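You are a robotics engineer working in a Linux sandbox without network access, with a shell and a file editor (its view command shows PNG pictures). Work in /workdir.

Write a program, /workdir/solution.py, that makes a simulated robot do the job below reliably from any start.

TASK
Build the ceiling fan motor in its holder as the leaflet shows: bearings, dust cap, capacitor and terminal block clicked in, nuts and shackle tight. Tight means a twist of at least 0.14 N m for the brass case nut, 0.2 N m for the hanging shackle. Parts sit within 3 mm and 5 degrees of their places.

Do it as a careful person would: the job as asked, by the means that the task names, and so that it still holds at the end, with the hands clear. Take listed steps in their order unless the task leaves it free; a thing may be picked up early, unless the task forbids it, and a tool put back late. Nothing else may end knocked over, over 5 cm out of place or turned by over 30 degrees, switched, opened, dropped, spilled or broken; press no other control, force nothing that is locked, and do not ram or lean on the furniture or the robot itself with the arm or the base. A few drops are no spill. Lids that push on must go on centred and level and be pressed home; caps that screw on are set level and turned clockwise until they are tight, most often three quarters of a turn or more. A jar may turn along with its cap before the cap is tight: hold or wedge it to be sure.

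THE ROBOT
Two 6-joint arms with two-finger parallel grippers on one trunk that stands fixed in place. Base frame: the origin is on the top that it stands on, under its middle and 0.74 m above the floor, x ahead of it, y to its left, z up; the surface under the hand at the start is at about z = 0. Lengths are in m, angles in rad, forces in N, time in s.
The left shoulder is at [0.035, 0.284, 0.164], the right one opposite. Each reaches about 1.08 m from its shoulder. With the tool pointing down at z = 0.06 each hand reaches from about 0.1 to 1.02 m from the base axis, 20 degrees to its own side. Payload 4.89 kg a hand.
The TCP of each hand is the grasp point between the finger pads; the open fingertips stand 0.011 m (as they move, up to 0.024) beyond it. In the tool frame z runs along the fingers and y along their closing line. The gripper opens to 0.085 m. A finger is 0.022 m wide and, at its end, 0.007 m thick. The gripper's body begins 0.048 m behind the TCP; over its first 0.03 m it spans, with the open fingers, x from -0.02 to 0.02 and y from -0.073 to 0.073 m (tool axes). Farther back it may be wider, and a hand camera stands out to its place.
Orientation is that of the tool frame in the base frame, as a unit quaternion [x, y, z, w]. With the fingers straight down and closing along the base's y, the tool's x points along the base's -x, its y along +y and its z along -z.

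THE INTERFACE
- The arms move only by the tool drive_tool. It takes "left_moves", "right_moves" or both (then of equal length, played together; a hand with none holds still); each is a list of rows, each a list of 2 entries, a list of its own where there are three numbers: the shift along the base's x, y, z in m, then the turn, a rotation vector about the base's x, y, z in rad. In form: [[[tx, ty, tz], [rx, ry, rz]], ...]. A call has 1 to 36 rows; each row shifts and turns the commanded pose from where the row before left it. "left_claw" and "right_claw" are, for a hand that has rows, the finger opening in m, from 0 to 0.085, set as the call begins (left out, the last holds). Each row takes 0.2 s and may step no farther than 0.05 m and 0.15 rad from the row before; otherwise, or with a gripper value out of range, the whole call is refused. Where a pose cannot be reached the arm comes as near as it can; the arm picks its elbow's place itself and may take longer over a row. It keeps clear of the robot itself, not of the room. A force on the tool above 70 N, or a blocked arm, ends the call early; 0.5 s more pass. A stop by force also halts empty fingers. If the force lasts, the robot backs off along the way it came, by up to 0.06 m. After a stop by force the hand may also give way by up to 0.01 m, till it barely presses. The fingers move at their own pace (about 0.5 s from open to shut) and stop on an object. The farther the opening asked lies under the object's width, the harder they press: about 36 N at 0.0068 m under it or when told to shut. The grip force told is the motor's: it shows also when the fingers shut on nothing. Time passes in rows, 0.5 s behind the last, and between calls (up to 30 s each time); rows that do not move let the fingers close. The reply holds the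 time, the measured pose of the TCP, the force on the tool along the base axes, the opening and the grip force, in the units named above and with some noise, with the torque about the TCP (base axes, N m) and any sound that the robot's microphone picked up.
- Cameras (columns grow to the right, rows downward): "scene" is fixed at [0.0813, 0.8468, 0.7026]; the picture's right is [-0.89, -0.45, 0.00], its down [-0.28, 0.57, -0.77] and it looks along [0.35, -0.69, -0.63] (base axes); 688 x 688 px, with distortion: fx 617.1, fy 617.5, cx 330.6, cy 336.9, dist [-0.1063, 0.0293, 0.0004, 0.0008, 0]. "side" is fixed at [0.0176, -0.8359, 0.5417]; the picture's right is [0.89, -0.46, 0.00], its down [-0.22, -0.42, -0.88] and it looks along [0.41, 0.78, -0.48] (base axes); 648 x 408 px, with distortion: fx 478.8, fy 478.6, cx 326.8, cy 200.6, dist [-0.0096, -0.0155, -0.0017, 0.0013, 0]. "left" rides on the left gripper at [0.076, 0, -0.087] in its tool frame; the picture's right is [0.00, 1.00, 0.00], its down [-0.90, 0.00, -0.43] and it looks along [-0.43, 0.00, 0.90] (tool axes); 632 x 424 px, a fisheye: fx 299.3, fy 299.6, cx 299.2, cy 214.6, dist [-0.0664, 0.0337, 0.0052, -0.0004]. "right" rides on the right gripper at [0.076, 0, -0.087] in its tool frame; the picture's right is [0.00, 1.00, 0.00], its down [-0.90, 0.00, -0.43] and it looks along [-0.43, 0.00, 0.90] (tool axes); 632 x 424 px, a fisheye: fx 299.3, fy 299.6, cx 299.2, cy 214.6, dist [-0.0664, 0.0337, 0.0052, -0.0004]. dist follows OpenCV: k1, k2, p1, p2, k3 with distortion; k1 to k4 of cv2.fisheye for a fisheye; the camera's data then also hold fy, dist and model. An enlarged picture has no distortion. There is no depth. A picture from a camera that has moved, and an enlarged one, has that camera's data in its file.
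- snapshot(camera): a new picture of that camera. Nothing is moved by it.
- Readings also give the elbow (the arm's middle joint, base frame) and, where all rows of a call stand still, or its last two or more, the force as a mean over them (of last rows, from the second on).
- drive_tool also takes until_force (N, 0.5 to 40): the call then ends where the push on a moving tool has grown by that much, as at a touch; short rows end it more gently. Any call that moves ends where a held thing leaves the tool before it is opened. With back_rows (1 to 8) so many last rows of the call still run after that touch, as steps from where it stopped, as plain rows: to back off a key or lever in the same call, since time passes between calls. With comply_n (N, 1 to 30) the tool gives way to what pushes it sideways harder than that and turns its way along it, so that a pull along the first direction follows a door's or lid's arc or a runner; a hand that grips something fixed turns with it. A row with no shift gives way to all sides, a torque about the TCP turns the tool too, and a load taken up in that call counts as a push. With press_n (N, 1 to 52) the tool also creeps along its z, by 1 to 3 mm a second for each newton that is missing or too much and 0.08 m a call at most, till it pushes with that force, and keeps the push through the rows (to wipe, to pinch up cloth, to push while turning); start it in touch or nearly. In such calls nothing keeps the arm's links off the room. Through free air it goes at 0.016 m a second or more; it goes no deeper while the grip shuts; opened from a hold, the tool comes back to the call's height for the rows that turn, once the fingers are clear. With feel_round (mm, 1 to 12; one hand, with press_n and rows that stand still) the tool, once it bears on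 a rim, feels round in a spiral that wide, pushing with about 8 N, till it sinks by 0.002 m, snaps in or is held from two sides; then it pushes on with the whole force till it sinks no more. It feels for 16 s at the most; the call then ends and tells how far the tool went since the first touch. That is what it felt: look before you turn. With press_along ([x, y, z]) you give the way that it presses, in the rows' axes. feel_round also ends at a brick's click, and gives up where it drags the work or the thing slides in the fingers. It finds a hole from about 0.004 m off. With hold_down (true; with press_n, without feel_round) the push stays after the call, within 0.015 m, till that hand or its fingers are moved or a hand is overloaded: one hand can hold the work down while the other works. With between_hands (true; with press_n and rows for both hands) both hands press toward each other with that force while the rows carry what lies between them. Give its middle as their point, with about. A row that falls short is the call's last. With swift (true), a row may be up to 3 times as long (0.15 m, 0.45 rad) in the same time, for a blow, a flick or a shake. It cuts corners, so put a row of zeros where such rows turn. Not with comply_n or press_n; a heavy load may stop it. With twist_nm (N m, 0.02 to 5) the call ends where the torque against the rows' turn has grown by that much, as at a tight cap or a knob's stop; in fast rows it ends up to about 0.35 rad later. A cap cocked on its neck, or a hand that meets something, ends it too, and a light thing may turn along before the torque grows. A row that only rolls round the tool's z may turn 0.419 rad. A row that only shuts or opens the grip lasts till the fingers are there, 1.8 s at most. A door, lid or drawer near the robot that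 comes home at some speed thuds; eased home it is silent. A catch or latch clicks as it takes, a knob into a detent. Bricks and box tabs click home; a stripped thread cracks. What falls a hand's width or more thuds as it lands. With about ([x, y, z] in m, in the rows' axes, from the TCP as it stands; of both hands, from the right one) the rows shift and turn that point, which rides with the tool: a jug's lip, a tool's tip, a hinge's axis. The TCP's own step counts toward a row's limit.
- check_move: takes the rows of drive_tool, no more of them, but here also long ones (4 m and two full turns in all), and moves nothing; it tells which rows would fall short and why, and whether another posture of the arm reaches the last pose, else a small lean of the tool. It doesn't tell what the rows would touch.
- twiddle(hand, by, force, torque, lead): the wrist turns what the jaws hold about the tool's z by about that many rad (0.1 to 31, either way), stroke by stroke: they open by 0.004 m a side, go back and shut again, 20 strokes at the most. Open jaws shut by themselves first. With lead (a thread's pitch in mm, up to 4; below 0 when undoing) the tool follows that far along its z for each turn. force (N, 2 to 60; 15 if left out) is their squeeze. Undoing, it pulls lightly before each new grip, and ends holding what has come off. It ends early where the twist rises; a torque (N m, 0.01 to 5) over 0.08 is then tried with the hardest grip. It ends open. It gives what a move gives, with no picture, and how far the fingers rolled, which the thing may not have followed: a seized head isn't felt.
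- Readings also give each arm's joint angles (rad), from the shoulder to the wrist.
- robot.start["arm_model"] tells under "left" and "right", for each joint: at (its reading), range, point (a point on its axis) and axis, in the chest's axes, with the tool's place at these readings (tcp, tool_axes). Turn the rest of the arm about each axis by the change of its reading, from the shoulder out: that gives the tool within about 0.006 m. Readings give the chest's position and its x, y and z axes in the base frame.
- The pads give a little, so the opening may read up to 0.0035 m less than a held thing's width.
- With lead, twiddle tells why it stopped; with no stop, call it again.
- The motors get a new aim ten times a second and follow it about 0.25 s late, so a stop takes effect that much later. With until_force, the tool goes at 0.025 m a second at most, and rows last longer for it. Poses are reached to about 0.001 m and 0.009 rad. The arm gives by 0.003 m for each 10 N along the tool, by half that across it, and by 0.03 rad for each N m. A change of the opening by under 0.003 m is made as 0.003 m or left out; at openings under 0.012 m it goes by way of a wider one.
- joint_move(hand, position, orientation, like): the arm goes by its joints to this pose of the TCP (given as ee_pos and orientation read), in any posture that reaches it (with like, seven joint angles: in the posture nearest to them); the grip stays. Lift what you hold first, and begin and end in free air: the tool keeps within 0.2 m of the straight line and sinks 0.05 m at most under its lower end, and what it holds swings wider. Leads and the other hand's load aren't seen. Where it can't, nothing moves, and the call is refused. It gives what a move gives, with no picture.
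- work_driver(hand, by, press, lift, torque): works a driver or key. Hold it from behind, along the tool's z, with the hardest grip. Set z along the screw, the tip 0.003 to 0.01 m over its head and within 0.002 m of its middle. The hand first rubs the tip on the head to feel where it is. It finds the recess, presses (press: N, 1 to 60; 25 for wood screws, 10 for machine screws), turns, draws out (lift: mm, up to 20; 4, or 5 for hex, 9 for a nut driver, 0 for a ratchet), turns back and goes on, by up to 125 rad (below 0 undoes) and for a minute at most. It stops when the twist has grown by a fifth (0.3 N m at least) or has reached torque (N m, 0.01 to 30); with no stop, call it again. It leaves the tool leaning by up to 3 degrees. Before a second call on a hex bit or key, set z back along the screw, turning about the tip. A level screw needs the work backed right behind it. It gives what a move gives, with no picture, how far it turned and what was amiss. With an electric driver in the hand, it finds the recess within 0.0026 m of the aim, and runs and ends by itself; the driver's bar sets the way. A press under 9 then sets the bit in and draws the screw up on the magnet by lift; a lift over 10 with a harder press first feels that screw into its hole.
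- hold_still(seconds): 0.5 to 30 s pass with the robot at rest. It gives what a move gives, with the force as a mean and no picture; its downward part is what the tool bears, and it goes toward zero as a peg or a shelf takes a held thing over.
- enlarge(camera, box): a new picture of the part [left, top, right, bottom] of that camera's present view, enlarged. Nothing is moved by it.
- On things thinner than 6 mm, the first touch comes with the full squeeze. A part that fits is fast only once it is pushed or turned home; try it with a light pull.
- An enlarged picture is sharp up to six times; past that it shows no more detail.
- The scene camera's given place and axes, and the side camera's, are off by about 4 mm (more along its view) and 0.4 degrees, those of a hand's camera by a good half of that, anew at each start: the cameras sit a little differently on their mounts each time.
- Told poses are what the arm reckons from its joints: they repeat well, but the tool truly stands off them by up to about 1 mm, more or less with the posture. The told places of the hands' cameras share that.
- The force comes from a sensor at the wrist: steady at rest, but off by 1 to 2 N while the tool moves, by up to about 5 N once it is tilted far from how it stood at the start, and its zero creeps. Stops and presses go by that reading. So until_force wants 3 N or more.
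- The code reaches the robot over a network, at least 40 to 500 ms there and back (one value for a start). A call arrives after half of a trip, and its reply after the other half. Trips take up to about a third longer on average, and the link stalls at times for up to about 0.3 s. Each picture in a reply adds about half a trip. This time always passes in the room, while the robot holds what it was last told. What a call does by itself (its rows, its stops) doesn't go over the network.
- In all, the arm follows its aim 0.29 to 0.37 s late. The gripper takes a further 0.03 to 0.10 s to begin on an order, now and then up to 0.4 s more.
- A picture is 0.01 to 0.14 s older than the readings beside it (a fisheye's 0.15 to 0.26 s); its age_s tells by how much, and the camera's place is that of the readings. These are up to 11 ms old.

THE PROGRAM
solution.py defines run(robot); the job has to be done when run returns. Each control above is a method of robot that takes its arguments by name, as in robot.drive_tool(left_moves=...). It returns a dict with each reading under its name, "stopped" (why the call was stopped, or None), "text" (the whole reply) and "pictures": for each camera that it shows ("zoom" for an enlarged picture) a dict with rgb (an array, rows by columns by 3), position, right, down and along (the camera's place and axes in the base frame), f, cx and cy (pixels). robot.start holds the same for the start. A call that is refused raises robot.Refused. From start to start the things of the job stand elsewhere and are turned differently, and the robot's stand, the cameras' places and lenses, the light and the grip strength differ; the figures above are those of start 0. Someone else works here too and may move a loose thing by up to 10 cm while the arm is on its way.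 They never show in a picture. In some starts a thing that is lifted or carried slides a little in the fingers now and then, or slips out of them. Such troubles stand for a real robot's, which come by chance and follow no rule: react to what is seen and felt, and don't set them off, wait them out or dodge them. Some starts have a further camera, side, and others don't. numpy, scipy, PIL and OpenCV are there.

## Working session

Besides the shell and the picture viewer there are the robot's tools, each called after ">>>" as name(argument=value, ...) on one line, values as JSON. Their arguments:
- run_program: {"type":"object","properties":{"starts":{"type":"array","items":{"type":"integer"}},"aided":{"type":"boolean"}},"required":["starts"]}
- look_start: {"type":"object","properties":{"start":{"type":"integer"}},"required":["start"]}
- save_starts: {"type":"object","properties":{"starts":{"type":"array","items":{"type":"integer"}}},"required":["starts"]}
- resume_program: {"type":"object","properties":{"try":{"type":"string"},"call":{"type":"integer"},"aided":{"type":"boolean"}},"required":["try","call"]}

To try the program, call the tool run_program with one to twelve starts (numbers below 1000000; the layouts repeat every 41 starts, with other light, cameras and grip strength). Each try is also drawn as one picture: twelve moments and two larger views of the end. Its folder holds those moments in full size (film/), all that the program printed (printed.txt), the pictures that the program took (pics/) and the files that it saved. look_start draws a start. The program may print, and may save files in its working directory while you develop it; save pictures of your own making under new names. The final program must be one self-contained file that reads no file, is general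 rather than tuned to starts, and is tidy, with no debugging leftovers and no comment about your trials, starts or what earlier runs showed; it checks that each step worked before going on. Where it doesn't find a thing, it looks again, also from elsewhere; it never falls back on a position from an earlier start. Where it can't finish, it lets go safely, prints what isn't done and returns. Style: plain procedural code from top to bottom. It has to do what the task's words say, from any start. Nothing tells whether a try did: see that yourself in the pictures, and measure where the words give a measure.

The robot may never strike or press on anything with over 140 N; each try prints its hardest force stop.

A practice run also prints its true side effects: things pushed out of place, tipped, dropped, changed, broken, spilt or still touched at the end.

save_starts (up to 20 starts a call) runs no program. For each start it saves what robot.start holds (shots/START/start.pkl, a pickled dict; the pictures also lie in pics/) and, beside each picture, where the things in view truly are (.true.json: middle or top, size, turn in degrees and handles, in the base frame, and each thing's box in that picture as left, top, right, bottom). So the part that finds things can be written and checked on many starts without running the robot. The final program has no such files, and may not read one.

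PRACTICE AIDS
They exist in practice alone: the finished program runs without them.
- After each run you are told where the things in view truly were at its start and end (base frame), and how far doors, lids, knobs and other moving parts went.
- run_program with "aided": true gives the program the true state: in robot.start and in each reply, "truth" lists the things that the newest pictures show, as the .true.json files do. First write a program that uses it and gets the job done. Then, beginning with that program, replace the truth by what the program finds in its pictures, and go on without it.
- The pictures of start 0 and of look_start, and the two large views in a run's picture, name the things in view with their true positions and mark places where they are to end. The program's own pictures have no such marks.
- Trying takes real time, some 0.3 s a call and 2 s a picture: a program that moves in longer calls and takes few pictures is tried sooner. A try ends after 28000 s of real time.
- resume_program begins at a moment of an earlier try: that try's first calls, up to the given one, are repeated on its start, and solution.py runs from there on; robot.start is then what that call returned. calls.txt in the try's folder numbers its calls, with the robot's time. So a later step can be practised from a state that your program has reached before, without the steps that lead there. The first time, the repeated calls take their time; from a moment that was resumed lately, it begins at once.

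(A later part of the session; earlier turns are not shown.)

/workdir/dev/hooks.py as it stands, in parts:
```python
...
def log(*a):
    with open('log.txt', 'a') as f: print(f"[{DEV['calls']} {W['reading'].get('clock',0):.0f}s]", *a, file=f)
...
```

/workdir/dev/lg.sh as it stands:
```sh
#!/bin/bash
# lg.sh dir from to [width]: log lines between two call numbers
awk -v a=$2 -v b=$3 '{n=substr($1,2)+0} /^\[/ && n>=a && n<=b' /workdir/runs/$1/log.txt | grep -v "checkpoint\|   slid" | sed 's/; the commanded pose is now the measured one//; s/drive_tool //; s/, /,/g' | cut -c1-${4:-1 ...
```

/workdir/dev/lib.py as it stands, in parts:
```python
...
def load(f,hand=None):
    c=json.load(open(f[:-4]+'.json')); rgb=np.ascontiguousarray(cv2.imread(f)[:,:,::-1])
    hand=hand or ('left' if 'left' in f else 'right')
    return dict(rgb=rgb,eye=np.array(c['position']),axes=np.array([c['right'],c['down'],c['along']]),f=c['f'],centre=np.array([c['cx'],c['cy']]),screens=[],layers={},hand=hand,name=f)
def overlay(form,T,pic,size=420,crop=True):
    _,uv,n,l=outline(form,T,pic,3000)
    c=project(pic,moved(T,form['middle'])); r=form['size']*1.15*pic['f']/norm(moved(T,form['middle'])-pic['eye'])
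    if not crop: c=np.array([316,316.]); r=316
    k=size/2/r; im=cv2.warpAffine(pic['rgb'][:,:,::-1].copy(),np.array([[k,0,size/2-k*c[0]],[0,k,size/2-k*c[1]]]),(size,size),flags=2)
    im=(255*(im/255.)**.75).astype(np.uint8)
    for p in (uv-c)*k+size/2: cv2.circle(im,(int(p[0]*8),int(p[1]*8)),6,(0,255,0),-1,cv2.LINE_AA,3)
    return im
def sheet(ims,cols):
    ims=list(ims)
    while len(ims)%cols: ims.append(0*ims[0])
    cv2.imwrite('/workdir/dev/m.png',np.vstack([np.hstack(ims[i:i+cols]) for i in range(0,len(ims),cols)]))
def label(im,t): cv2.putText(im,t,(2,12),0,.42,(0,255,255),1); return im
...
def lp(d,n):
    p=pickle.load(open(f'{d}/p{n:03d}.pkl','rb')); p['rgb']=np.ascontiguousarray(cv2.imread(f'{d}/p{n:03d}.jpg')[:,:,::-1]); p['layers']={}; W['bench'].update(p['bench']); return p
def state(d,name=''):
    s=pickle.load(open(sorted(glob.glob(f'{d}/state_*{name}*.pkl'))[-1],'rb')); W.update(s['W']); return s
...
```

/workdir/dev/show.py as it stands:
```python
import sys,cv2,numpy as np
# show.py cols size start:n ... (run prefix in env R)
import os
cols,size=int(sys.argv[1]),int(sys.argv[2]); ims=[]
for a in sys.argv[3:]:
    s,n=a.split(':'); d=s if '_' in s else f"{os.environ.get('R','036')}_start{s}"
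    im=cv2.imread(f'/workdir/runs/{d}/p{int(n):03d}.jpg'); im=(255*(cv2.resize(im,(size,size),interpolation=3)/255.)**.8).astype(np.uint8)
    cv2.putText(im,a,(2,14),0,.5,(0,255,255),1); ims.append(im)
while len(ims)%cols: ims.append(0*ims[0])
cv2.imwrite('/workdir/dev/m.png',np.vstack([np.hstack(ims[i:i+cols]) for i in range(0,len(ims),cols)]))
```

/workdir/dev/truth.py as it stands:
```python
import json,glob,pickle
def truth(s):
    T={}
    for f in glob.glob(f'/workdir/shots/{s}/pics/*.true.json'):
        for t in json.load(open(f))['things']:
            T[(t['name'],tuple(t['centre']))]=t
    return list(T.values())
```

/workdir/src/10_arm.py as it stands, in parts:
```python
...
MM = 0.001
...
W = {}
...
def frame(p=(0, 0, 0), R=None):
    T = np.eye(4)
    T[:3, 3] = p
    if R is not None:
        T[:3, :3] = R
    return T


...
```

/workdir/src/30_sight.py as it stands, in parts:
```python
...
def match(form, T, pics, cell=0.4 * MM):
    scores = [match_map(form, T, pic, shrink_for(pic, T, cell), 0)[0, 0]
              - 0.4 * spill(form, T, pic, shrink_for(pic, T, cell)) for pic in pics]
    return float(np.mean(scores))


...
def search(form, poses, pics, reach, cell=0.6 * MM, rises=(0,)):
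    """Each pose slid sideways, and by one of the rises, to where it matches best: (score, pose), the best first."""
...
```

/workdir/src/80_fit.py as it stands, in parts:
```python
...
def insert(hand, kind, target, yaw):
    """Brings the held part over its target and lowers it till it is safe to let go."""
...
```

View /workdir/dev/m.png

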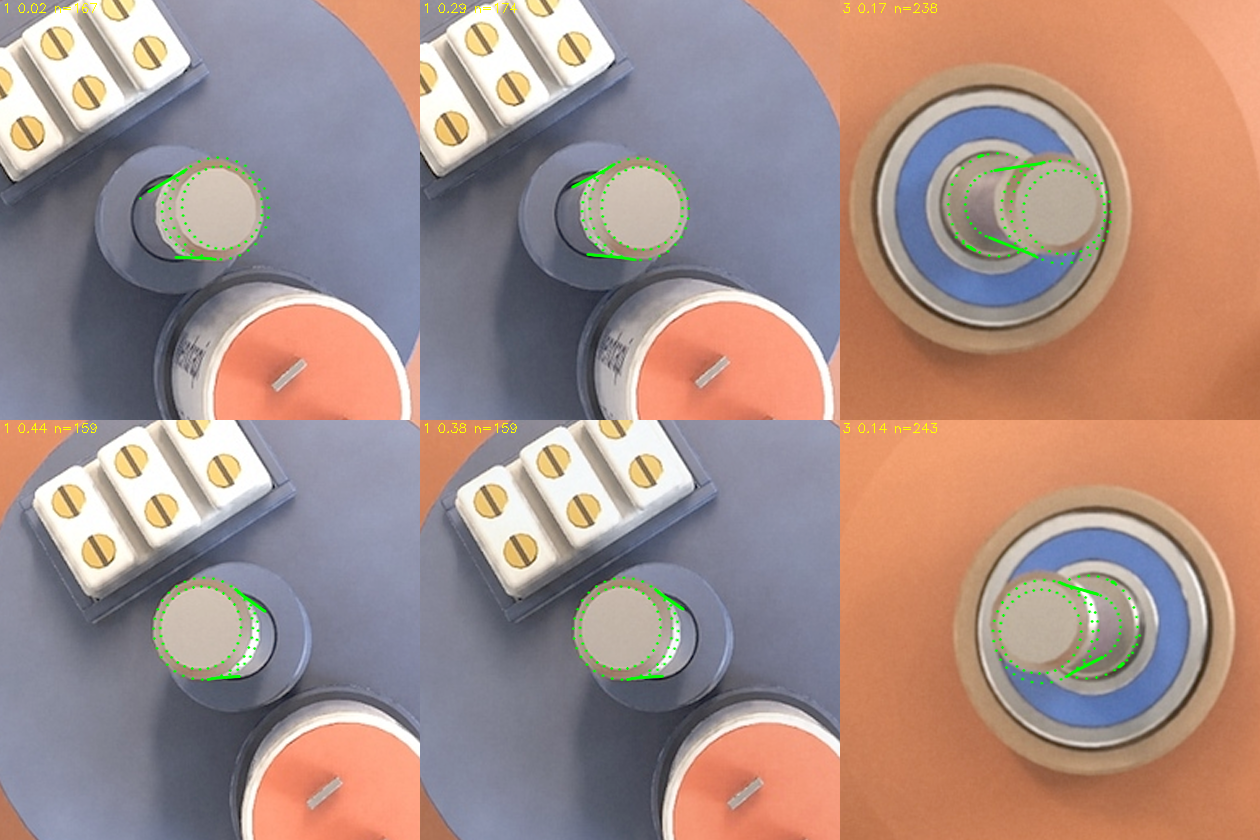

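```bash
cd /workdir && dev/lg.sh 036_start7 770 850 200; echo; dev/lg.sh 036_start3 800 850 200; grep -h "sight canopy" runs/036_start*/log.txt
```

```text
[771 1721s] in hand p182 0.79 0.81 1 [-0.1,0.3,-0.1] [0.0,0.0,0.0]
[773 1729s] slid to 120.5 [ 0.6 -1.9  3.6]
[779 1735s] sight sleeve p183 0.62 [0.2,-0.1,0.0] [0.3,-0.0,-0.0]
[779 1735s]     true-est [-1.4,-2.1,-0.1]
[783 1741s] inspect canopy -> canopy p185 0.71 [176.4,72.9,34.0] moved 1.5 tilt 0.0 true-est [-0.4,0.1,-0.0]
[783 1741s] located canopy 185 0.71 [176.4,72.9,34.0] 0.0
[783 1741s] plan ['right',0,30] 1.26 120.0
[787 1746s] sight shaft p187 0.37 [-0.8,1.6,-0.1] [0.1,0.2,0.0]
[789 1752s] hover canopy p189 0.74 0.64 search [0.5,-0.5,0.0] fit [0.5,-0.1,0.2] [-0.0,0.0,-0.0]
[791 1756s] gripped [0.4,0.2,-0.2] width 28.8 29.6 31.3 [ 1.6 -0.7 -0.9]
[794 1766s] in hand p190 0.62 0.68 1 [0.3,-0.1,-0.5] [-0.0,0.1,-0.0]
[797 1777s] slid to 95.5 [ 0.8 -1.3  1.2]
[803 1783s] sight canopy p191 0.32 [-0.0,0.1,1.1] [-0.0,-0.3,-0.1]
[803 1783s]     true-est [-0.4,-1.2,-0.6]
[803 1783s] NOT HOME
[807 1788s] inspect shackle -> shackle p193 0.63 [308.1,-179.2,13.3] moved 0.9 tilt 90.0 
[807 1788s] located shackle 193 0.63 [308.1,-179.2,13.3] 90.0
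[807 1788s] move shackle ['right',0,90] 3.92 [617.4,-335.0,13.3]
[809 1799s] hover shackle p195 0.56 0.51 search [0.5,0.5,0.0] fit [0.9,1.0,-0.1] [0.0,-0.0,1.0]
[811 1803s] gripped [-0.2,0.3,-0.0] width 32.9 32.4 30.5 [ 0.5 -0.7  0.7]
[814 1811s] in hand p196 0.45 0.52 1 [0.2,0.4,0.2] [0.0,-0.0,-0.1]
[816 1816s] set down -0.2
[822 1825s] inspect shackle -> shackle p197 0.64 [590.6,-335.0,13.3] moved 0.6 tilt 90.0 
[822 1825s] located shackle 197 0.64 [590.6,-335.0,13.3] 90.0
[822 1825s] move shackle ['right',0,60] 0.99 [590.0,-335.0,0.0]
[824 1833s] hover shackle p199 0.57 0.55 search [-4.0,0.0,0.0] fit [-2.3,-0.0,-0.4] [-0.0,0.2,0.0]
[824 1833s] TROUBLE the shackle has been moved
[828 1840s] inspect shackle -> shackle p200 0.63 [590.6,-334.9,13.3] moved 0.1 tilt 90.0 
[828 1840s] located shackle 200 0.63 [590.6,-334.9,13.3] 90.0
[828 1840s] move shackle ['right',0,60] 0.99 [590.0,-335.0,0.0]
[830 1847s] hover shackle p202 0.56 0.56 search [-4.0,0.0,0.0] fit [-2.3,-0.1,-0.4] [-0.1,0.2,-0.2]
[830 1847s] TROUBLE the shackle has been moved
[834 1854s] inspect shackle -> shackle p203 0.65 [590.7,-334.9,13.3] moved 0.2 tilt 90.0 
[834 1854s] located shackle 203 0.65 [590.7,-334.9,13.3] 90.0
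[834 1854s] move shackle ['right',0,60] 0.99 [590.0,-335.0,0.0]
[836 1862s] hover shackle p205 0.58 0.48 search [-4.0,0.0,0.0] fit [-0.4,-0.1,-0.0] [-0.0,-0.1,-0.2]
[836 1862s] TROUBLE the shackle has been moved
[840 1869s] inspect shackle -> shackle p206 0.63 [590.6,-335.1,13.3] moved 0.2 tilt 90.0 
[840 1869s] located shackle 206 0.63 [590.6,-335.1,13.3] 90.0
[840 1869s] move shackle ['right',0,60] 0.99 [590.0,-335.0,0.0]
[842 1877s] hover shackle p208 0.55 0.46 search [-3.0,0.5,0.0] fit [0.0,0.1,0.0] [-0.0,-0.1,-0.3]
[842 1877s] TROUBLE the shackle has been moved
[842 1877s] GAVE UP shackle the shackle has been moved
[842 1877s] unfitted ['shackle']
[843 1881s] END

[804 1876s] inspect canopy -> canopy p193 0.69 [113.8,95.3,36.9] moved 1.8 tilt 0.0 true-est [0.2,-0.3,-2.9]
[804 1876s] located canopy 193 0.69 [113.8,95.3,36.9] 0.0
[804 1876s] plan ['left',0,30] 1.0 15.0
[808 1882s] sight shaft p195 0.36 [0.6,1.4,-0.0] [0.3,0.3,-0.0]
[810 1888s] hover canopy p197 0.76 0.71 search [1.0,-2.0,0.0] fit [1.3,-1.7,0.2] [-0.2,-0.1,-0.1]
[812 1894s] gripped [-0.3,0.2,0.3] width 29.3 29.6 36.8 [0.8 0.  3.4]
[813 1895s]    {} -> ['stopped in row 3 (left hand): the held thing left the tool'] [117.3,91.7,119.6] F [0.8,1.5,0.1] M [-0.16,0.12,0.11] w 0.0
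[813 1895s] TROUBLE the canopy has left the fingers
[818 1910s] found again canopy 0.74 [126.4,105.3,35.4]
[822 1916s] inspect canopy -> canopy p199 0.69 [125.5,106.0,36.7] moved 1.7 tilt 0.0 true-est [0.5,-0.0,-2.7]
[822 1916s] located canopy 199 0.69 [125.5,106.0,36.7] 0.0
[822 1916s] plan ['left',1,30] 1.0 15.0
[826 1922s] sight shaft p201 0.36 [0.8,1.2,0.1] [0.2,0.2,-0.0]
[828 1925s] hover canopy p203 0.79 0.73 search [0.5,-2.0,0.0] fit [0.5,-1.9,0.3] [-0.2,-0.0,0.1]
[830 1930s] gripped [-0.2,0.1,-0.0] width 28.4 29.6 36.6 [1.4 2.5 1.9]
[833 1936s] in hand p204 0.61 0.66 1 [-0.2,-0.4,0.1] [0.2,-0.0,0.1]
[835 1947s] slid to 97.1 [0.3 1.3 1.6]
[836 1948s] slid to 97.1 [0.  0.9 1.2]
[842 1955s] sight canopy p205 0.31 [-0.2,0.1,1.7] [-0.2,-0.3,0.1]
[842 1955s]     true-est [-0.7,2.2,-2.1]
[842 1955s] NOT HOME
[847 1968s] inspect shackle -> shackle p207 0.66 [200.5,-238.6,13.3] moved 0.7 tilt 90.0 
[847 1968s] located shackle 207 0.66 [200.5,-238.6,13.3] 90.0
[847 1968s] move shackle ['right',0,60] 0.96 [365.0,-215.0,0.0]
[849 1974s] hover shackle p209 0.53 0.5 search [0.0,0.0,0.0] fit [0.2,0.5,0.0] [-0.2,0.0,0.1]
[978 2265s] sight canopy p227 0.37 [-0.1, -0.7, 1.3] [-0.8, -0.5, 0.0]
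[929 2195s] sight canopy p227 0.41 [0.1, -0.7, 0.8] [-0.8, -0.7, -0.0]
[637 1551s] sight canopy p201 0.44 [0.5, 0.8, 1.1] [1.1, -0.4, 0.0]
[842 1955s] sight canopy p205 0.31 [-0.2, 0.1, 1.7] [-0.2, -0.3, 0.1]
[803 1783s] sight canopy p191 0.32 [-0.0, 0.1, 1.1] [-0.0, -0.3, -0.1]
```

```bash
cd /workdir && cat > dev/t23.py <<'E'
exec(open('/workdir/dev/lib.py').read())
ims=[]
d='runs/036_start7'
state(d,'recovered')
sh=[t for t in W['things'] if t['kind']=='shackle'][0]
for n in (206,207,208):
    p=lp(d,n); ims.append(label(overlay(SH['shackle'],sh['T'],p,420),f'{n} {match(SH["shackle"],sh["T"],[p]):.2f}'))
ca=[t for t in W['things'] if t['kind']=='canopy'][0]
for n in (191,192):
    p=lp(d,n); ims.append(label(overlay(SH['canopy'],ca['T'],p,420),f'{n} {match(SH["canopy"],ca["T"],[p]):.2f}'))
p=lp(d,186); T=frame(np.array([176.4,72.9,0])*MM); ims.append(label(overlay(SH['canopy'],T,p,420),f'{match(SH["canopy"],T,[p]):.2f}'))
sheet(ims,3)
E
python3 dev/t23.py
```

```text
(no output)
```

View /workdir/dev/m.png

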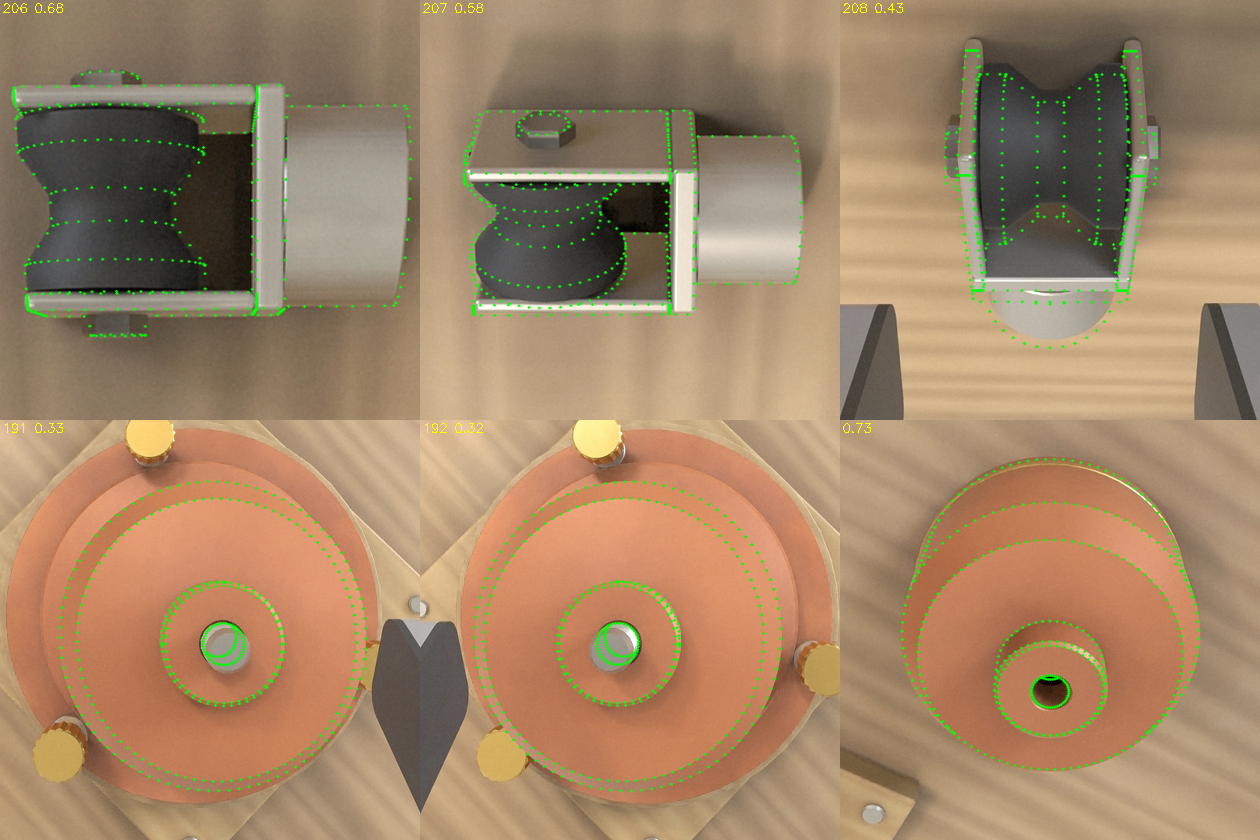

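```bash
cd /workdir && dev/lg.sh 036_start11 50 112 230;  dev/lg.sh 036_start11 295 303 230
```

```text
[52 135s] things [('case',0.74,[365.4,-19.4,37.2]),('holder',0,[365.4,-19.4,19.5]),('cover',0.85,[430.2,182.1,18.2]),('canopy',0.81,[276.1,153.8,35.3]),('stator',0.33,[440.1,-203.3,77.7]),('rotor ring',0.89,[501.9,369.2,9.9]),('ca
[52 135s] survey lacks []
[56 160s] inspect red bearing -> red bearing p024 0.9 [485.4,-23.3,5.0] moved 0.5 tilt 0.0 true-est [-0.4,0.3,-0.0]
[56 160s] located red bearing 24 0.9 [485.4,-23.3,5.0] 0.0
[56 160s] plan ['right',1,0] 2.29 15.0
[60 168s] sight case p026 0.82 [-0.1,-0.1,-0.2] [-0.0,0.0,-0.3]
[62 173s] hover red bearing p028 0.9 0.89 search [-0.5,0.5,0.0] fit [-0.0,0.4,-0.0] [-0.0,0.1,0.1]
[64 178s] gripped [-0.4,-0.2,0.1] width 31.9 32.0 35.8 [ 1.  -0.7  0.4]
[67 184s] in hand p029 0.75 0.73 3 [-0.3,0.1,-0.2] [-0.0,0.0,-0.0]
[69 190s] slid to 22.8 [ 0.  -1.   1.7]
[70 192s] press lean 0.0 2.0
[74 201s] press touch -0.1
[75 204s]    {'press_n': 32,'press_along': [0,0,-1]} -> ['heard: snap'] [365.9,-19.4,55.3] F [-6.1,-5.7,32.2] M [-0.17,0.32,0.02] w 0.0185
[75 204s] pressed [0.6,0.4,-1.4]
[78 208s] height after press -1.3 True
[83 213s] sight red bearing p030 0.93 [-0.3,0.0,1.2] [-0.3,0.8,0.2]
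[83 213s]     true-est [0.1,-0.4,-1.0]
[88 226s] inspect rotor ring -> rotor ring p032 0.85 [502.3,369.5,10.0] moved 0.5 tilt 0.0 true-est [-0.3,-0.5,-0.0]
[88 226s] located rotor ring 32 0.85 [502.3,369.5,10.0] 0.0
[88 226s] plan ['left',0,0] 1.23 -75.0
[92 235s] sight case p034 0.76 [-0.1,0.4,0.2] [0.0,-0.0,0.6]
[94 241s] hover rotor ring p036 0.85 0.82 search [-0.5,-0.5,0.0] fit [-0.2,-0.3,0.3] [0.5,-0.0,-0.0]
[96 246s] gripped [0.7,-0.1,-0.0] width 12.0 12.4 35.6 [-1.   0.2  0.2]
[99 254s] in hand p037 0.54 0.55 2 [0.0,-0.1,0.1] [0.2,0.0,0.0]
[102 262s] slid to 32.8 [-0.1 -0.5 -2.3]
[108 269s] sight rotor ring p038 0.63 [-4.0,0.5,3.0] [0.5,0.2,-0.0]
[108 269s]     true-est [2.9,-1.3,-3.1]
[108 269s] NOT HOME
[297 754s] in hand p097 0.53 0.55 1 [-0.2,-0.1,-0.1] [0.0,-0.0,0.0]
[299 760s] slid to 55.9 [ 0.2  0.  -0.1]
[299 760s] window 0.1 1.4000000000000001
[300 763s] rolled 0.1 twist -0.02 19.6 [ 0.1  0.  -0.5]
[302 765s] TROUBLE was refused: row 1 steps farther than a row can; nothing moved
```

```bash
cd /workdir && dev/lg.sh 036_start11 109 330 170 | grep -v "located\|gripped\|hover\|in hand\|inspect" | head -70; python3 dev/show.py 4 330 11:30 11:38 11:39 11:48 11:49 11:58 11:59 11:68
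```

```text
[113 280s] plan ['right',0,0] 0.43 120.0
[117 287s] sight case p042 0.76 [-0.6,-1.0,-0.1] [-0.0,-0.0,-0.3]
[126 318s] slid to 22.7 [-0.3  0.  -5.5]
[132 324s] sight stator p046 0.52 [-0.5,-0.1,1.0] [-0.0,-0.0,0.1]
[132 324s]     true-est [0.0,0.3,-1.7]
[136 332s] plan ['right',0,50] 1.5 45.0
[140 339s] sight shaft p050 0.46 [0.9,0.9,0.0] [-0.1,-0.0,-0.0]
[150 370s] slid to 60.2 [0.3 1.7 2.2]
[156 377s] sight spacer p054 0.74 [0.1,0.3,-0.3] [-0.2,-0.3,0.1]
[156 377s]     true-est [-1.4,-0.9,0.5]
[161 389s] plan ['left',0,40] 1.01 -120.0
[165 396s] sight case p058 0.73 [0.5,0.9,-0.1] [0.0,-0.0,0.4]
[175 433s] slid to 44.3 [-0.4 -1.4 -1.4]
[181 440s] sight cover p062 0.74 [-0.2,0.4,0.2] [0.0,0.1,0.2]
[181 440s]     true-est [-0.8,-1.1,0.4]
[186 451s] plan ['right',0,0] 2.38 -105.0
[191 467s] sight stud p066 0.58 [-1.0,-0.8,-0.1] [-0.0,0.0,-0.1]
[205 522s] slid to 51.9 [-0.2 -1.3  1.7]
[211 529s] sight washer p070 0.74 [0.1,-0.3,0.5] [0.0,0.2,0.0]
[211 529s]     true-est [0.8,-0.1,0.2]
[216 546s] plan ['right',0,0] 2.5 -165.0
[220 555s] sight stud p074 0.65 [-0.6,-0.9,-0.1] [0.0,-0.0,-0.1]
[232 596s] slid to 51.9 [0.7 0.  0.8]
[238 602s] sight washer p078 0.69 [-0.1,0.4,1.5] [0.2,0.3,-0.1]
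[238 602s]     true-est [0.6,-0.2,-0.8]
[242 611s] plan ['right',0,0] 2.3 -30.0
[246 620s] sight stud p082 0.68 [-0.9,-0.9,0.0] [0.0,0.0,-0.0]
[256 646s] slid to 51.4 [ 2.2 -0.1 -0.7]
[262 652s] sight washer p086 0.75 [-0.4,-0.6,2.0] [-0.0,0.0,-0.0]
[262 652s]     true-est [0.3,0.3,-1.5]
[266 658s] move nut ['left',0,60] 4.33 [410.0,160.0,0.0]
[278 701s] set down -1.2
[284 710s] plan ['left',0,0] 2.76 -60.0
[288 721s] sight stud in washer p094 0.86 [-0.5,-0.9,0.1] [-0.0,-0.0,0.0]
[299 760s] slid to 55.9 [ 0.2  0.  -0.1]
[299 760s] window 0.1 1.4000000000000001
[300 763s] rolled 0.1 twist -0.02 19.6 [ 0.1  0.  -0.5]
[302 765s] TROUBLE was refused: row 1 steps farther than a row can; nothing moved
[307 773s] plan ['left',0,0] 2.85 -45.0
[311 778s] sight stud in washer p100 0.64 [-0.6,-0.8,0.0] [0.0,0.0,0.0]
[317 791s] TROUBLE the left hand stopped on its way: None
[321 796s] set down 30.2
[327 805s] plan ['left',0,0] 2.82 -120.0
```

View /workdir/dev/m.png

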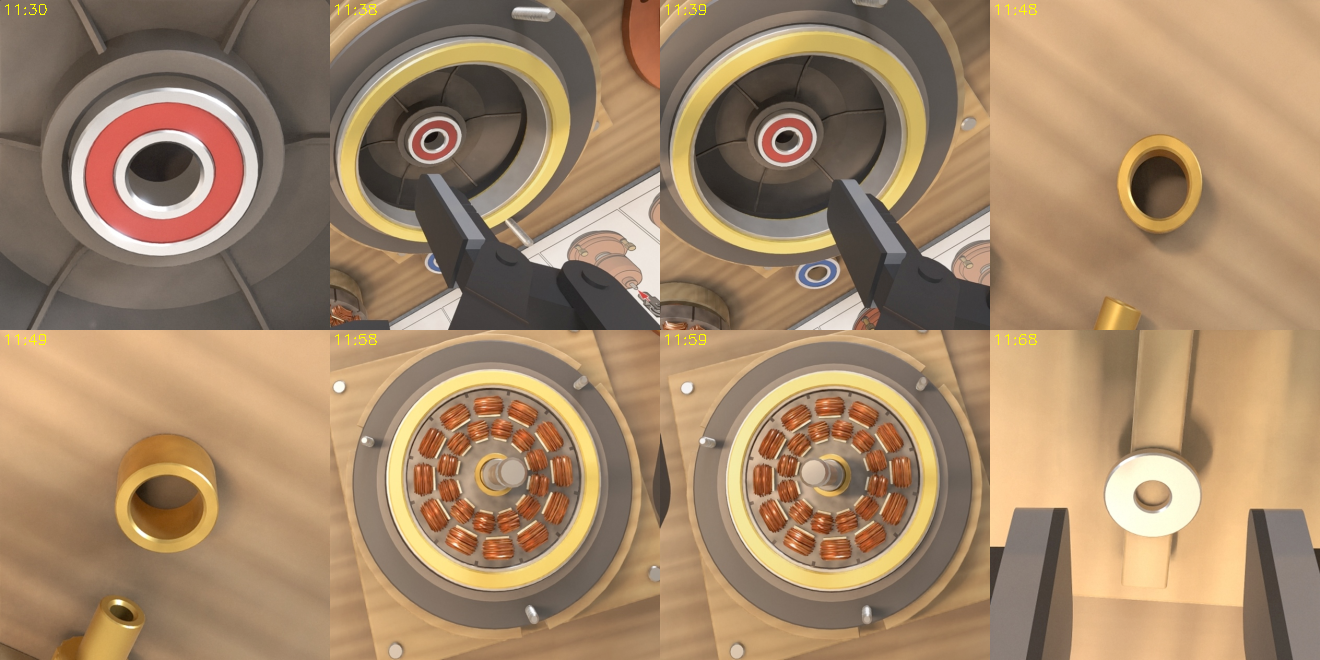

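```bash
cd /workdir && dev/lg.sh 036_start11 305 900 150 | grep -v "located\|gripped\|hover\|in hand\|inspect\|true-est\|rolled" | head -60; grep -h "plan \[\|window" runs/036_start{1,2,3,7,12}/log.txt | grep -B1 window | grep -v "^--" | cut -d' ' -f3- | paste - - | cut -c1-100
```

```text
[307 773s] plan ['left',0,0] 2.85 -45.0
[311 778s] sight stud in washer p100 0.64 [-0.6,-0.8,0.0] [0.0,0.0,0.0]
[317 791s] TROUBLE the left hand stopped on its way: None
[321 796s] set down 30.2
[327 805s] plan ['left',0,0] 2.82 -120.0
[331 812s] sight stud in washer p106 0.3 [-2.5,-4.1,0.0] [0.0,0.0,0.1]
[333 816s] TROUBLE the nut has been moved
[337 822s] plan ['left',0,0] 2.95 -60.0
[341 829s] sight stud in washer p111 0.08 [-3.2,-3.7,0.0] [0.0,-0.0,-0.0]
[341 829s] TROUBLE the place for the nut cannot be made out
[341 829s] GAVE UP nut the place for the nut cannot be made out
[345 835s] plan ['left',0,0] 2.99 -60.0
[349 842s] sight stud in washer p115 0.07 [-3.7,-3.7,-0.0] [0.0,0.0,0.1]
[349 842s] TROUBLE the place for the nut cannot be made out
[353 847s] plan ['left',0,0] 3.0 -60.0
[357 854s] sight stud in washer p119 0.08 [-3.9,-3.9,-0.0] [0.0,0.0,-0.0]
[357 854s] TROUBLE the place for the nut cannot be made out
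[361 860s] plan ['left',0,0] 2.94 -60.0
[365 866s] sight stud in washer p123 0.09 [-2.0,-3.4,-0.0] [-0.0,-0.0,-0.0]
[365 866s] TROUBLE the place for the nut cannot be made out
[369 872s] plan ['left',0,0] 3.07 105.0
[373 878s] sight stud in washer p127 0.1 [-3.5,-3.4,0.0] [0.0,0.0,-0.0]
[373 878s] TROUBLE the place for the nut cannot be made out
[373 878s] GAVE UP nut the place for the nut cannot be made out
[377 884s] plan ['left',0,0] 3.02 -60.0
[381 891s] sight stud in washer p131 0.08 [-3.1,-3.6,0.0] [-0.0,-0.0,0.1]
[381 891s] TROUBLE the place for the nut cannot be made out
[385 896s] plan ['left',0,0] 3.05 -60.0
[389 903s] sight stud in washer p135 0.08 [-3.4,-3.8,0.0] [-0.0,0.0,-0.0]
[389 903s] TROUBLE the place for the nut cannot be made out
[393 909s] plan ['left',0,0] 3.05 -60.0
[397 915s] sight stud in washer p139 0.08 [-3.2,-3.3,-0.0] [0.0,0.0,-0.0]
[397 915s] TROUBLE the place for the nut cannot be made out
[401 921s] plan ['left',0,0] 3.05 105.0
[405 928s] sight stud in washer p143 0.1 [-3.1,-3.4,0.0] [0.0,0.0,-0.1]
[405 928s] TROUBLE the place for the nut cannot be made out
[405 928s] GAVE UP nut the place for the nut cannot be made out
[409 936s] plan ['right',0,30] 3.63 75.0
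[414 949s] sight shaft p147 0.29 [4.1,2.2,-0.0] [0.2,-0.4,-0.0]
[425 976s] slid to 157.5 [2.3 1.  0.1]
[426 978s] slid to 149.1 [3.3 1.3 1.1]
[427 980s] slid to 149.4 [5.4 1.9 0.6]
[428 988s]    {'press_n': 8,'feel_round': 3,'press_along': [0,0,-1]} -> ['the right tool went since the first touch: [0.0136,0.0023,-0.047]'] [384.6,-
[428 988s] felt [13.5,1.8,-47.2]
[429 990s] slid to 102.8 [0.9 1.3 0.7]
[430 1000s]    {'press_n': 8,'feel_round': 3,'press_along': [0,0,-1]} -> ['the right tool went since the first touch: [-0.0019,0.0033,-0.0035]','stopp
[430 1000s] felt [-1.5,3.8,-6.0]
[431 1002s] slid to 96.9 [1.3 1.5 1.4]
[432 1009s]    {'press_n': 8,'feel_round': 3,'press_along': [0,0,-1]} -> ['the right tool went since the first touch: [0.0002,-0.0022,-0.0006]','stopp
[432 1009s] felt [0.5,-2.1,-0.8]
[432 1009s] TROUBLE the blue bearing does not go in
[437 1025s] set down 7.6
[443 1035s] plan ['right',0,30] 2.6 30.0
[447 1044s] sight shaft p154 0.31 [4.1,1.7,0.0] [-0.0,-0.4,-0.0]
[447 1044s] TROUBLE no clear way for the right hand
[451 1052s] plan ['right',0,30] 2.8 30.0
[455 1058s] sight shaft p158 0.22 [4.1,2.0,0.0] [0.0,-0.3,-0.0]
[455 1058s] TROUBLE the place for the blue bearing cannot be made out
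[459 1065s] plan ['right',0,30] 2.75 30.0
[463 1072s] sight shaft p162 0.2 [3.9,2.3,0.0] [0.1,0.1,-0.0]
plan ['right', 0, 0] 2.89 -30.0	window 0.1 1.4000000000000001
plan ['right', 0, 0] 2.12 30.0	window 0.1 2.1000000000000005
plan ['right', 1, 0] 2.0 150.0	window 1.0999999999999999 1.0999999999999999
plan ['right', 0, 0] 1.0 -60.0	window 3.0000000000000013 2.800000000000001
plan ['right', 0, 0] 1.0 120.0	window 3.0000000000000013 2.800000000000001
plan ['right', 0, 0] 2.81 -60.0	window 0.6 0.7999999999999999
plan ['right', 0, 0] 2.15 90.0	window 0.30000000000000004 1.9000000000000006
plan ['right', 0, 0] 1.99 -150.0	window 0 1.4000000000000001
plan ['right', 0, 0] 0.99 -60.0	window 3.0000000000000013 2.800000000000001
plan ['right', 0, 0] 2.76 -30.0	window 0.8999999999999999 0.6
plan ['right', 0, 0] 2.18 90.0	window 0.30000000000000004 1.8000000000000005
plan ['right', 0, 0] 1.99 150.0	window 1.0999999999999999 1.0999999999999999
plan ['right', 0, 0] 2.77 -90.0	window 0.8999999999999999 0.6
plan ['right', 0, 0] 2.2 90.0	window 0.30000000000000004 1.8000000000000005
plan ['right', 1, 0] 2.07 -90.0	window 1.9000000000000006 0.30000000000000004
plan ['right', 0, 0] 1.0 120.0	window 3.0000000000000013 2.800000000000001
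```

```bash
cd /workdir && python3 - <<'E'
import re
for s in (1,2,3,7,12):
    cur=[]
    def out():
        if cur: print(s,len(cur),' '.join(f'{a:.1f}:{b:.2f}' for a,b in cur if b>0.05 or a==cur[-1][0]), '| w',w)
    for l in open(f'runs/036_start{s}/log.txt'):
        if 'window' in l: out(); cur=[]
        m=re.search(r'rolled (\S+) twist (\S+) (\S+)',l)
        if m: cur.append((float(m[1]),float(m[2]))); w=m[3]
    out()
E
grep -h "sight \(nut\|shackle\)" runs/036_start{1,2,3,7,12}/log.txt | cut -d' ' -f4- | paste - - -
```

```text
1 35 38.6:0.10 38.8:0.10 39.0:0.11 39.3:0.21 39.5:0.15 39.8:0.08 40.0:0.17 40.3:0.10 40.4:0.09 40.5:0.30 | w 19.5
1 31 37.7:0.10 38.2:0.06 38.5:0.08 38.7:0.10 39.0:0.14 39.2:0.07 39.5:0.11 39.6:0.30 39.9:0.10 40.1:0.12 40.3:0.14 40.6:0.05 40.8:0.15 | w 19.9
1 37 37.5:0.10 37.8:0.06 38.1:0.12 38.3:0.14 38.5:0.09 38.8:0.07 39.0:0.08 39.3:0.11 39.5:0.13 40.0:0.11 40.3:0.07 40.5:0.10 40.7:0.14 41.2:0.13 41.5:0.06 41.7:0.11 42.0:0.10 42.2:0.20 | w 19.5
1 10 22.4:0.10 22.5:0.30 22.6:0.30 | w 23.9
2 15 21.3:0.10 24.8:0.08 25.1:0.10 25.3:0.12 25.5:0.30 25.8:0.37 | w 24.5
3 37 38.5:0.10 38.6:0.07 38.8:0.06 39.1:0.15 39.3:0.20 39.6:0.18 39.8:0.19 40.0:0.19 40.2:0.30 40.3:0.30 | w 19.6
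3 25 37.1:0.06 37.3:0.10 37.6:0.09 38.0:0.07 38.3:0.07 39.3:0.17 39.4:0.30 39.5:0.30 | w 20.0
3 36 37.6:0.10 37.8:0.15 38.0:0.10 38.3:0.20 38.5:0.17 38.8:0.08 39.0:0.20 39.2:0.16 39.5:0.08 39.7:0.15 | w 19.6
3 19 23.1:0.10 23.3:0.09 23.6:0.09 23.8:0.10 24.1:0.09 24.3:0.07 24.6:0.08 24.8:0.08 25.0:0.19 25.3:0.11 25.5:0.07 25.8:0.38 | w 24.4
7 33 38.6:0.10 38.9:0.08 39.1:0.15 39.3:0.15 39.6:0.08 39.7:0.30 39.8:0.30 | w 19.6
7 27 37.4:0.10 38.3:0.10 38.6:0.07 38.8:0.12 39.1:0.20 39.3:0.06 39.6:0.23 | w 19.6
7 24 38.4:0.10 38.9:0.07 39.2:0.06 39.3:0.10 39.4:0.30 39.5:0.30 | w 19.1
12 36 38.7:0.10 38.9:0.19 39.2:0.20 39.4:0.16 39.6:0.14 39.7:0.30 39.9:0.18 40.2:0.16 40.4:0.20 40.6:0.14 | w 20.0
12 27 38.1:0.10 38.6:0.13 38.8:0.18 39.0:0.22 39.2:0.20 39.5:0.07 39.6:0.20 39.7:0.30 | w 19.3
12 25 37.9:0.10 38.1:0.14 38.3:0.19 38.5:0.22 38.9:0.30 | w 19.6
12 10 22.6:0.10 22.7:0.30 22.8:0.30 | w 23.9
nut p115 0.69 [0.7, -0.3, 0.8] [0.2, 0.4, 0.0]	nut p131 0.73 [-1.2, -0.4, -0.3] [0.0, 0.1, 0.2]	nut p146 0.72 [-0.1, -0.5, 0.8] [0.7, -0.2, 0.0]
shackle p243 0.55 [-0.4, -0.3, 0.2] [-0.2, -0.1, 0.0]	shackle p213 0.56 [0.6, -0.4, -1.4] [0.0, 0.6, 6.4]	nut p103 0.72 [-0.7, -0.7, -1.5] [0.1, 0.2, -0.0]
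nut p115 0.72 [-0.2, -0.4, -1.0] [-0.2, 0.1, -0.0]	nut p127 0.67 [-0.9, -1.0, 0.8] [0.4, -0.4, 0.0]	shackle p217 0.58 [1.0, -0.4, -2.0] [-0.4, 1.2, 2.2]
nut p107 0.71 [0.1, -0.6, -0.6] [-0.0, 0.2, -0.1]	nut p123 0.68 [-0.2, -0.1, 0.1] [0.3, -0.1, -0.0]	nut p135 0.69 [-0.1, -0.5, 0.3] [-0.2, -0.4, 0.0]
nut p130 0.74 [0.3, 0.3, 0.0] [-0.2, 0.5, 0.1]	nut p148 0.72 [-1.0, 0.1, 0.6] [0.2, -0.4, -0.1]	nut p161 0.7 [-0.8, -0.3, -0.8] [-0.2, 0.3, -0.0]
shackle p239 0.58 [0.5, -0.5, -0.7] [0.4, 0.5, -0.3]		
```

```bash
cd /workdir && cat dev/t13.py; cat dev/truth.py; python3 - <<'E'
import sys; sys.path.insert(0,'dev')
from truth import truth
for s in range(20):
    t=truth(s); t=t if isinstance(t,list) else list(t.values())
    print(s,[(k['name'][:12],[round(v*1000) for v in k.get('middle',k.get('centre',k.get('top')))]) for k in t if 'lower' in k['name'] or 'case' in k['name'] and 'washer' not in k['name'] and 'nut' not in k['name']], len(t))
E
for s in 4 5 6 8 9 10; do tail -3 runs/036_start$s/log.txt | head -1 | cut -c1-100; python3 -c "
import pickle,glob
s=pickle.load(open(sorted(glob.glob('runs/036_start$s/state*'))[0],'rb')); print(s['calls'],s['W']['case']['T'][:3,3].round(3) if 'case' in s['W'] else None)"; done
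```

```text
exec(open('/workdir/dev/lib.py').read())
OUT=[]; DEV=dict(n=0)
def log(*a): pass
def checkpoint(n): pass
def confirmed(t,k): return True
def locate(kind):
    known=[t for t in W['things'] if t['kind']==kind and t.get('loose')]
    if not known: raise Lost('MISSING '+kind)
    return max(known,key=lambda t:t['score']+(t['T'][2,2]>.95)+t.get('chosen',0))
def make_way(hand,park):
    W['parked'][OTHER[hand]]=park; W['parked'][hand]=None; W['reading'][OTHER[hand]+'_joint angles']=np.insert(PARKS[park],2,0)
def lookouts(*a): return None
def sight(*a): return 1
def pick_up(t,p): W['plan']=t,p; OUT.append(f"{t['kind'][:4]}:{p['hand'][0]}{p['park']}/{p['lean']}/{p['cost']:.1f}")
def set_down(h,T): W['plan'][0]['T']=T; OUT[-1]='mv('+OUT[-1]+('' if T[2,2]>.9 else ' side')+')'
def mount(h,t,target,yaw): t['T']=seat(t['kind'],target,FITS[t['kind']][5],yaw); t['loose']=False
def recover(): pass
def setup(s):
    th=pickle.load(open(f'/workdir/dev/found{s}.pkl','rb'))
    for t in th:
        if t['kind'] in GRIPS: t['loose']=True
        if t['kind'] in ('stator',): t['T'][2,3]=.0045
    W.update(things=th,case=th[0],held={},parked={'left':0,'right':0}); W['surroundings']=surroundings(); W['wall']=th[0]['T'][0,3]+WALL
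    W['reading']={h+'_joint angles':np.insert(PARKS[0],2,0) for h in HANDS}
if __name__=='__main__':
  for s in map(int,sys.argv[1:]):
    setup(s); t0=time.time(); OUT.clear()
    for i,k in enumerate(PARTS):
        t1=time.time()
        for _ in range(3):
            try: fit_part(k); break
            except Trouble as e:
                OUT.append('!'+str(e)[-22:]); pickle.dump({k:v for k,v in W.items() if k!='shapes'},open(f'/tmp/stuck_{s}_{i}.pkl','wb'))
            except Lost as e: OUT.append(str(e)); break
        if len(fitted(k))<=PARTS[:i].count(k):
            c=[t for t in W['things'] if t['kind']==k and t.get('loose')]; t=min(c,key=lambda t:t.get('chosen',0)) if c else dict(kind=k)
            if not c: W['things'].append(t)
            mount(0,t,target_for(k),0)
        if time.time()-t1>6: OUT.append(f'{time.time()-t1:.0f}s')
    print(s,f'{time.time()-t0:.0f}s',' '.join(o for o in OUT if os.environ.get('ALL') or ':' not in o or 'mv' in o or float(o.split('/')[-1])>2.5),flush=True)
import json,glob,pickle
def truth(s):
    T={}
    for f in glob.glob(f'/workdir/shots/{s}/pics/*.true.json'):
        for t in json.load(open(f))['things']:
            T[(t['name'],tuple(t['centre']))]=t
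    return list(T.values())
0 [] 16
1 [] 16
2 [] 16
3 [] 16
4 [] 16
5 [] 16
6 [] 16
7 [] 16
8 [] 16
9 [] 16
10 [] 16
11 [] 16
12 [] 16
13 [] 16
14 [] 16
15 [] 16
16 [] 16
17 [] 16
18 [] 16
19 [] 16
    raise Lost(reason)
25 [ 0.317 -0.072  0.001]
    raise Lost(reason)
25 [ 0.363 -0.122  0.001]
    raise Lost(reason)
25 [ 0.314 -0.12   0.001]
    raise Lost(reason)
27 [ 0.366 -0.121 -0.   ]
    raise Lost(reason)
14 [ 0.315  0.027 -0.002]
    raise Lost(reason)
25 [ 0.314 -0.023  0.   ]
```

```bash
cd /workdir && for s in 1 2 3 7 11 12; do echo == $s; grep -n -B2 -A4 "held thing left" runs/036_start$s/log.txt | grep -v "checkpoint\|   slid\|TROUBLE\|hover" | sed 's/; the commanded pose is now the measured one//; s/drive_tool //; s/, /,/g' | cut -c1-175; done; grep -h "   slid" runs/036_start{3,12}/log.txt | awk '$6>$5+0.15' | cut -c1-120
```

```text
== 1
442-[819 1933s]    {'press_n': 45,'press_along': [0,0,-1]} -> ['stops so far: 2,the hardest at 71 N'] [377.4,-41.0,140.8] F [0.8,-7.9,43.3] M [0.2,0.35,0.11] w 0.0
443-[819 1933s] pressed [1.1,-0.6,0.7]
444:[822 1937s]    {} -> ['stops so far: 2,the hardest at 71 N','stopped in row 3 (right hand): the held thing left the tool'] [376.1,-40.3,150.0] F [0.5,1.1,-1.0] M [-0.1,0.0
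445-[822 1937s] height after press 1.2 False
448-[827 1948s] inspect terminal block -> terminal block p190 0.76 [376.1,-41.3,106.4] moved 1.3 tilt 0.0 
== 2
16-[74 212s]    {'press_n': 32,'press_along': [0,0,-1]} -> ['heard: snap'] [364.7,-19.9,55.2] F [-7.2,-5.6,32.2] M [-0.06,0.22,-0.01] w 0.0151
17-[74 212s] pressed [-0.2,0.1,-0.3]
18:[75 214s]    {} -> ['stopped in row 3 (right hand): the held thing left the tool'] [364.8,-20.1,55.2] F [-0.4,-0.7,3.4] M [0.06,-0.01,0.01] w 0.0177
19-[77 217s] height after press -0.3 True
20-[82 222s] sight red bearing p029 0.93 [-0.2,-0.1,0.8] [-0.3,0.4,0.1]
21-[82 222s]     true-est [0.3,-0.0,-0.8]
--
380-[712 1783s] rolled 25.54 twist 0.302 24.5 [-3.3  3.2 -0.5]
381-[713 1786s] rolled 25.78 twist 0.372 24.5 [-3.4  5.2 -0.2]
382:[715 1791s]    {} -> ['stopped in row 3 (left hand): the held thing left the tool'] [373.6,27.1,177.1] F [0.7,1.4,-0.5] M [-0.15,0.1,-0.11] w 0.0116
383-[721 1799s] sight shackle p213 0.56 [0.6,-0.4,-1.4] [0.0,0.6,6.4]
385-[721 1799s] unfitted ['nut','nut','nut']
386-[723 1811s] END
== 3
27-[94 236s] gripped [0.1,0.1,-0.2] width 12.1 12.4 36.8 [-0.6 -0.3  0.7]
28:[95 238s]    {} -> ['stopped in row 5 (left hand): the held thing left the tool'] [521.2,354.1,82.7] F [0.4,0.7,-0.2] M [-0.11,0.07,-0.01] w 0.0
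31-[100 250s] found again rotor ring 0.89 [555.9,391.0,10.3]
32-[104 255s] inspect rotor ring -> rotor ring p037 0.84 [556.4,391.0,10.0] moved 0.6 tilt 0.0 true-est [0.6,0.0,-0.0]
--
378-[711 1685s]    {'press_n': 45,'press_along': [0,0,-1]} -> ['heard: snap'] [340.9,-14.2,140.2] F [-10.1,-5.7,43.6] M [-0.22,-0.73,-0.02] w 0.0
379-[711 1685s] pressed [-0.7,0.4,-0.6]
380:[714 1688s]    {} -> ['stopped in row 3 (right hand): the held thing left the tool'] [342.4,-15.9,149.7] F [-2.0,-0.1,-1.7] M [0.12,-0.16,0.12] w 0.0059
381-[714 1688s] height after press 0.2 True
382-[719 1693s] sight terminal block p171 0.74 [0.8,0.7,-1.2] [0.2,0.1,-0.2]
384-[724 1704s] inspect capacitor -> capacitor p173 0.82 [243.6,232.5,12.6] moved 4.3 tilt 90.0 
--
433-[812 1894s] gripped [-0.3,0.2,0.3] width 29.3 29.6 36.8 [0.8 0.  3.4]
434:[813 1895s]    {} -> ['stopped in row 3 (left hand): the held thing left the tool'] [117.3,91.7,119.6] F [0.8,1.5,0.1] M [-0.16,0.12,0.11] w 0.0
437-[818 1910s] found again canopy 0.74 [126.4,105.3,35.4]
438-[822 1916s] inspect canopy -> canopy p199 0.69 [125.5,106.0,36.7] moved 1.7 tilt 0.0 true-est [0.5,-0.0,-2.7]
--
493-[921 2181s] rolled 25.52 twist 0.072 24.0 [-2.5  3.   0.2]
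494-[922 2184s] rolled 25.75 twist 0.382 24.4 [-5.1  6.6  0.3]
495:[924 2188s]    {} -> ['stopped in row 3 (left hand): the held thing left the tool'] [373.4,25.7,179.3] F [-1.5,-1.2,0.3] M [0.05,-0.07,0.15] w 0.0123
496-[930 2194s] sight shackle p217 0.58 [1.0,-0.4,-2.0] [-0.4,1.2,2.2]
498-[930 2194s] unfitted ['dust cap']
499-[932 2205s] END
== 7
== 11
== 12
8-[59 167s] gripped [-0.5,-0.4,0.3] width 31.7 32.0 44.3 [-0.3 -0.1 -1.4]
9:[61 172s]    {} -> ['heard: thud','stopped in row 8 (right hand): the held thing left the tool'] [201.3,-141.4,203.8] F [-0.1,0.1,-0.7] M [-0.07,-0.06,0.0] w 0.0
12-[64 180s] found again red bearing 0.93 [180.6,-171.3,4.9]
13-[68 185s] inspect red bearing -> red bearing p027 0.92 [181.0,-171.1,5.0] moved 0.5 tilt 0.0 true-est [0.0,0.1,0.0]
14-[68 185s] located red bearing 27 0.92 [181.0,-171.1,5.0] 0.0
--
49-[135 322s] gripped [0.3,-0.4,0.2] width 9.5 9.8 44.1 [-0.6 -0.5  0.3]
50:[137 326s]    {} -> ['stopped in row 4 (right hand): the held thing left the tool'] [460.1,-186.6,221.5] F [0.3,-0.2,0.1] M [0.03,0.02,0.03] w 0.0
53-[142 339s] found again stator 0.36 [462.2,-194.0,77.9]
54-[145 352s] found again stator 0.39 [465.7,-192.0,77.7]
55-[150 368s] found again stator 0.38 [468.9,-207.0,77.7]
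--
154-[347 821s] gripped [-0.3,0.0,0.2] width 19.3 19.8 43.8 [-1.4 -1.5  0.9]
155:[348 822s]    {} -> ['stopped in row 5 (right hand): the held thing left the tool'] [393.4,-202.8,71.4] F [-1.3,-1.2,0.3] M [0.14,-0.08,0.14] w 0.0
158-[353 832s] inspect nut -> nut p116 0.74 [278.1,-235.9,9.8] moved 0.5 tilt 90.0 true-est [0.9,0.9,0.2]
159-[353 832s] located nut 116 0.74 [278.1,-235.9,9.8] 90.0
[115 280s]   slid p042 0.51 0.81 3 [-0.3, 0.2, 4.0] [3.2, 0.4, 0.1]
[653 1553s]   slid p158 0.59 0.81 1 [-0.1, -0.1, -2.7] [0.8, -0.5, -0.0]
[680 1665s]   slid p168 0.52 0.87 3 [-3.0, 0.6, 1.3] [-0.1, 0.8, -0.1]
[715 1748s]   slid p176 0.57 0.82 2 [-1.3, 0.4, -1.1] [-0.2, -2.4, -0.2]
```

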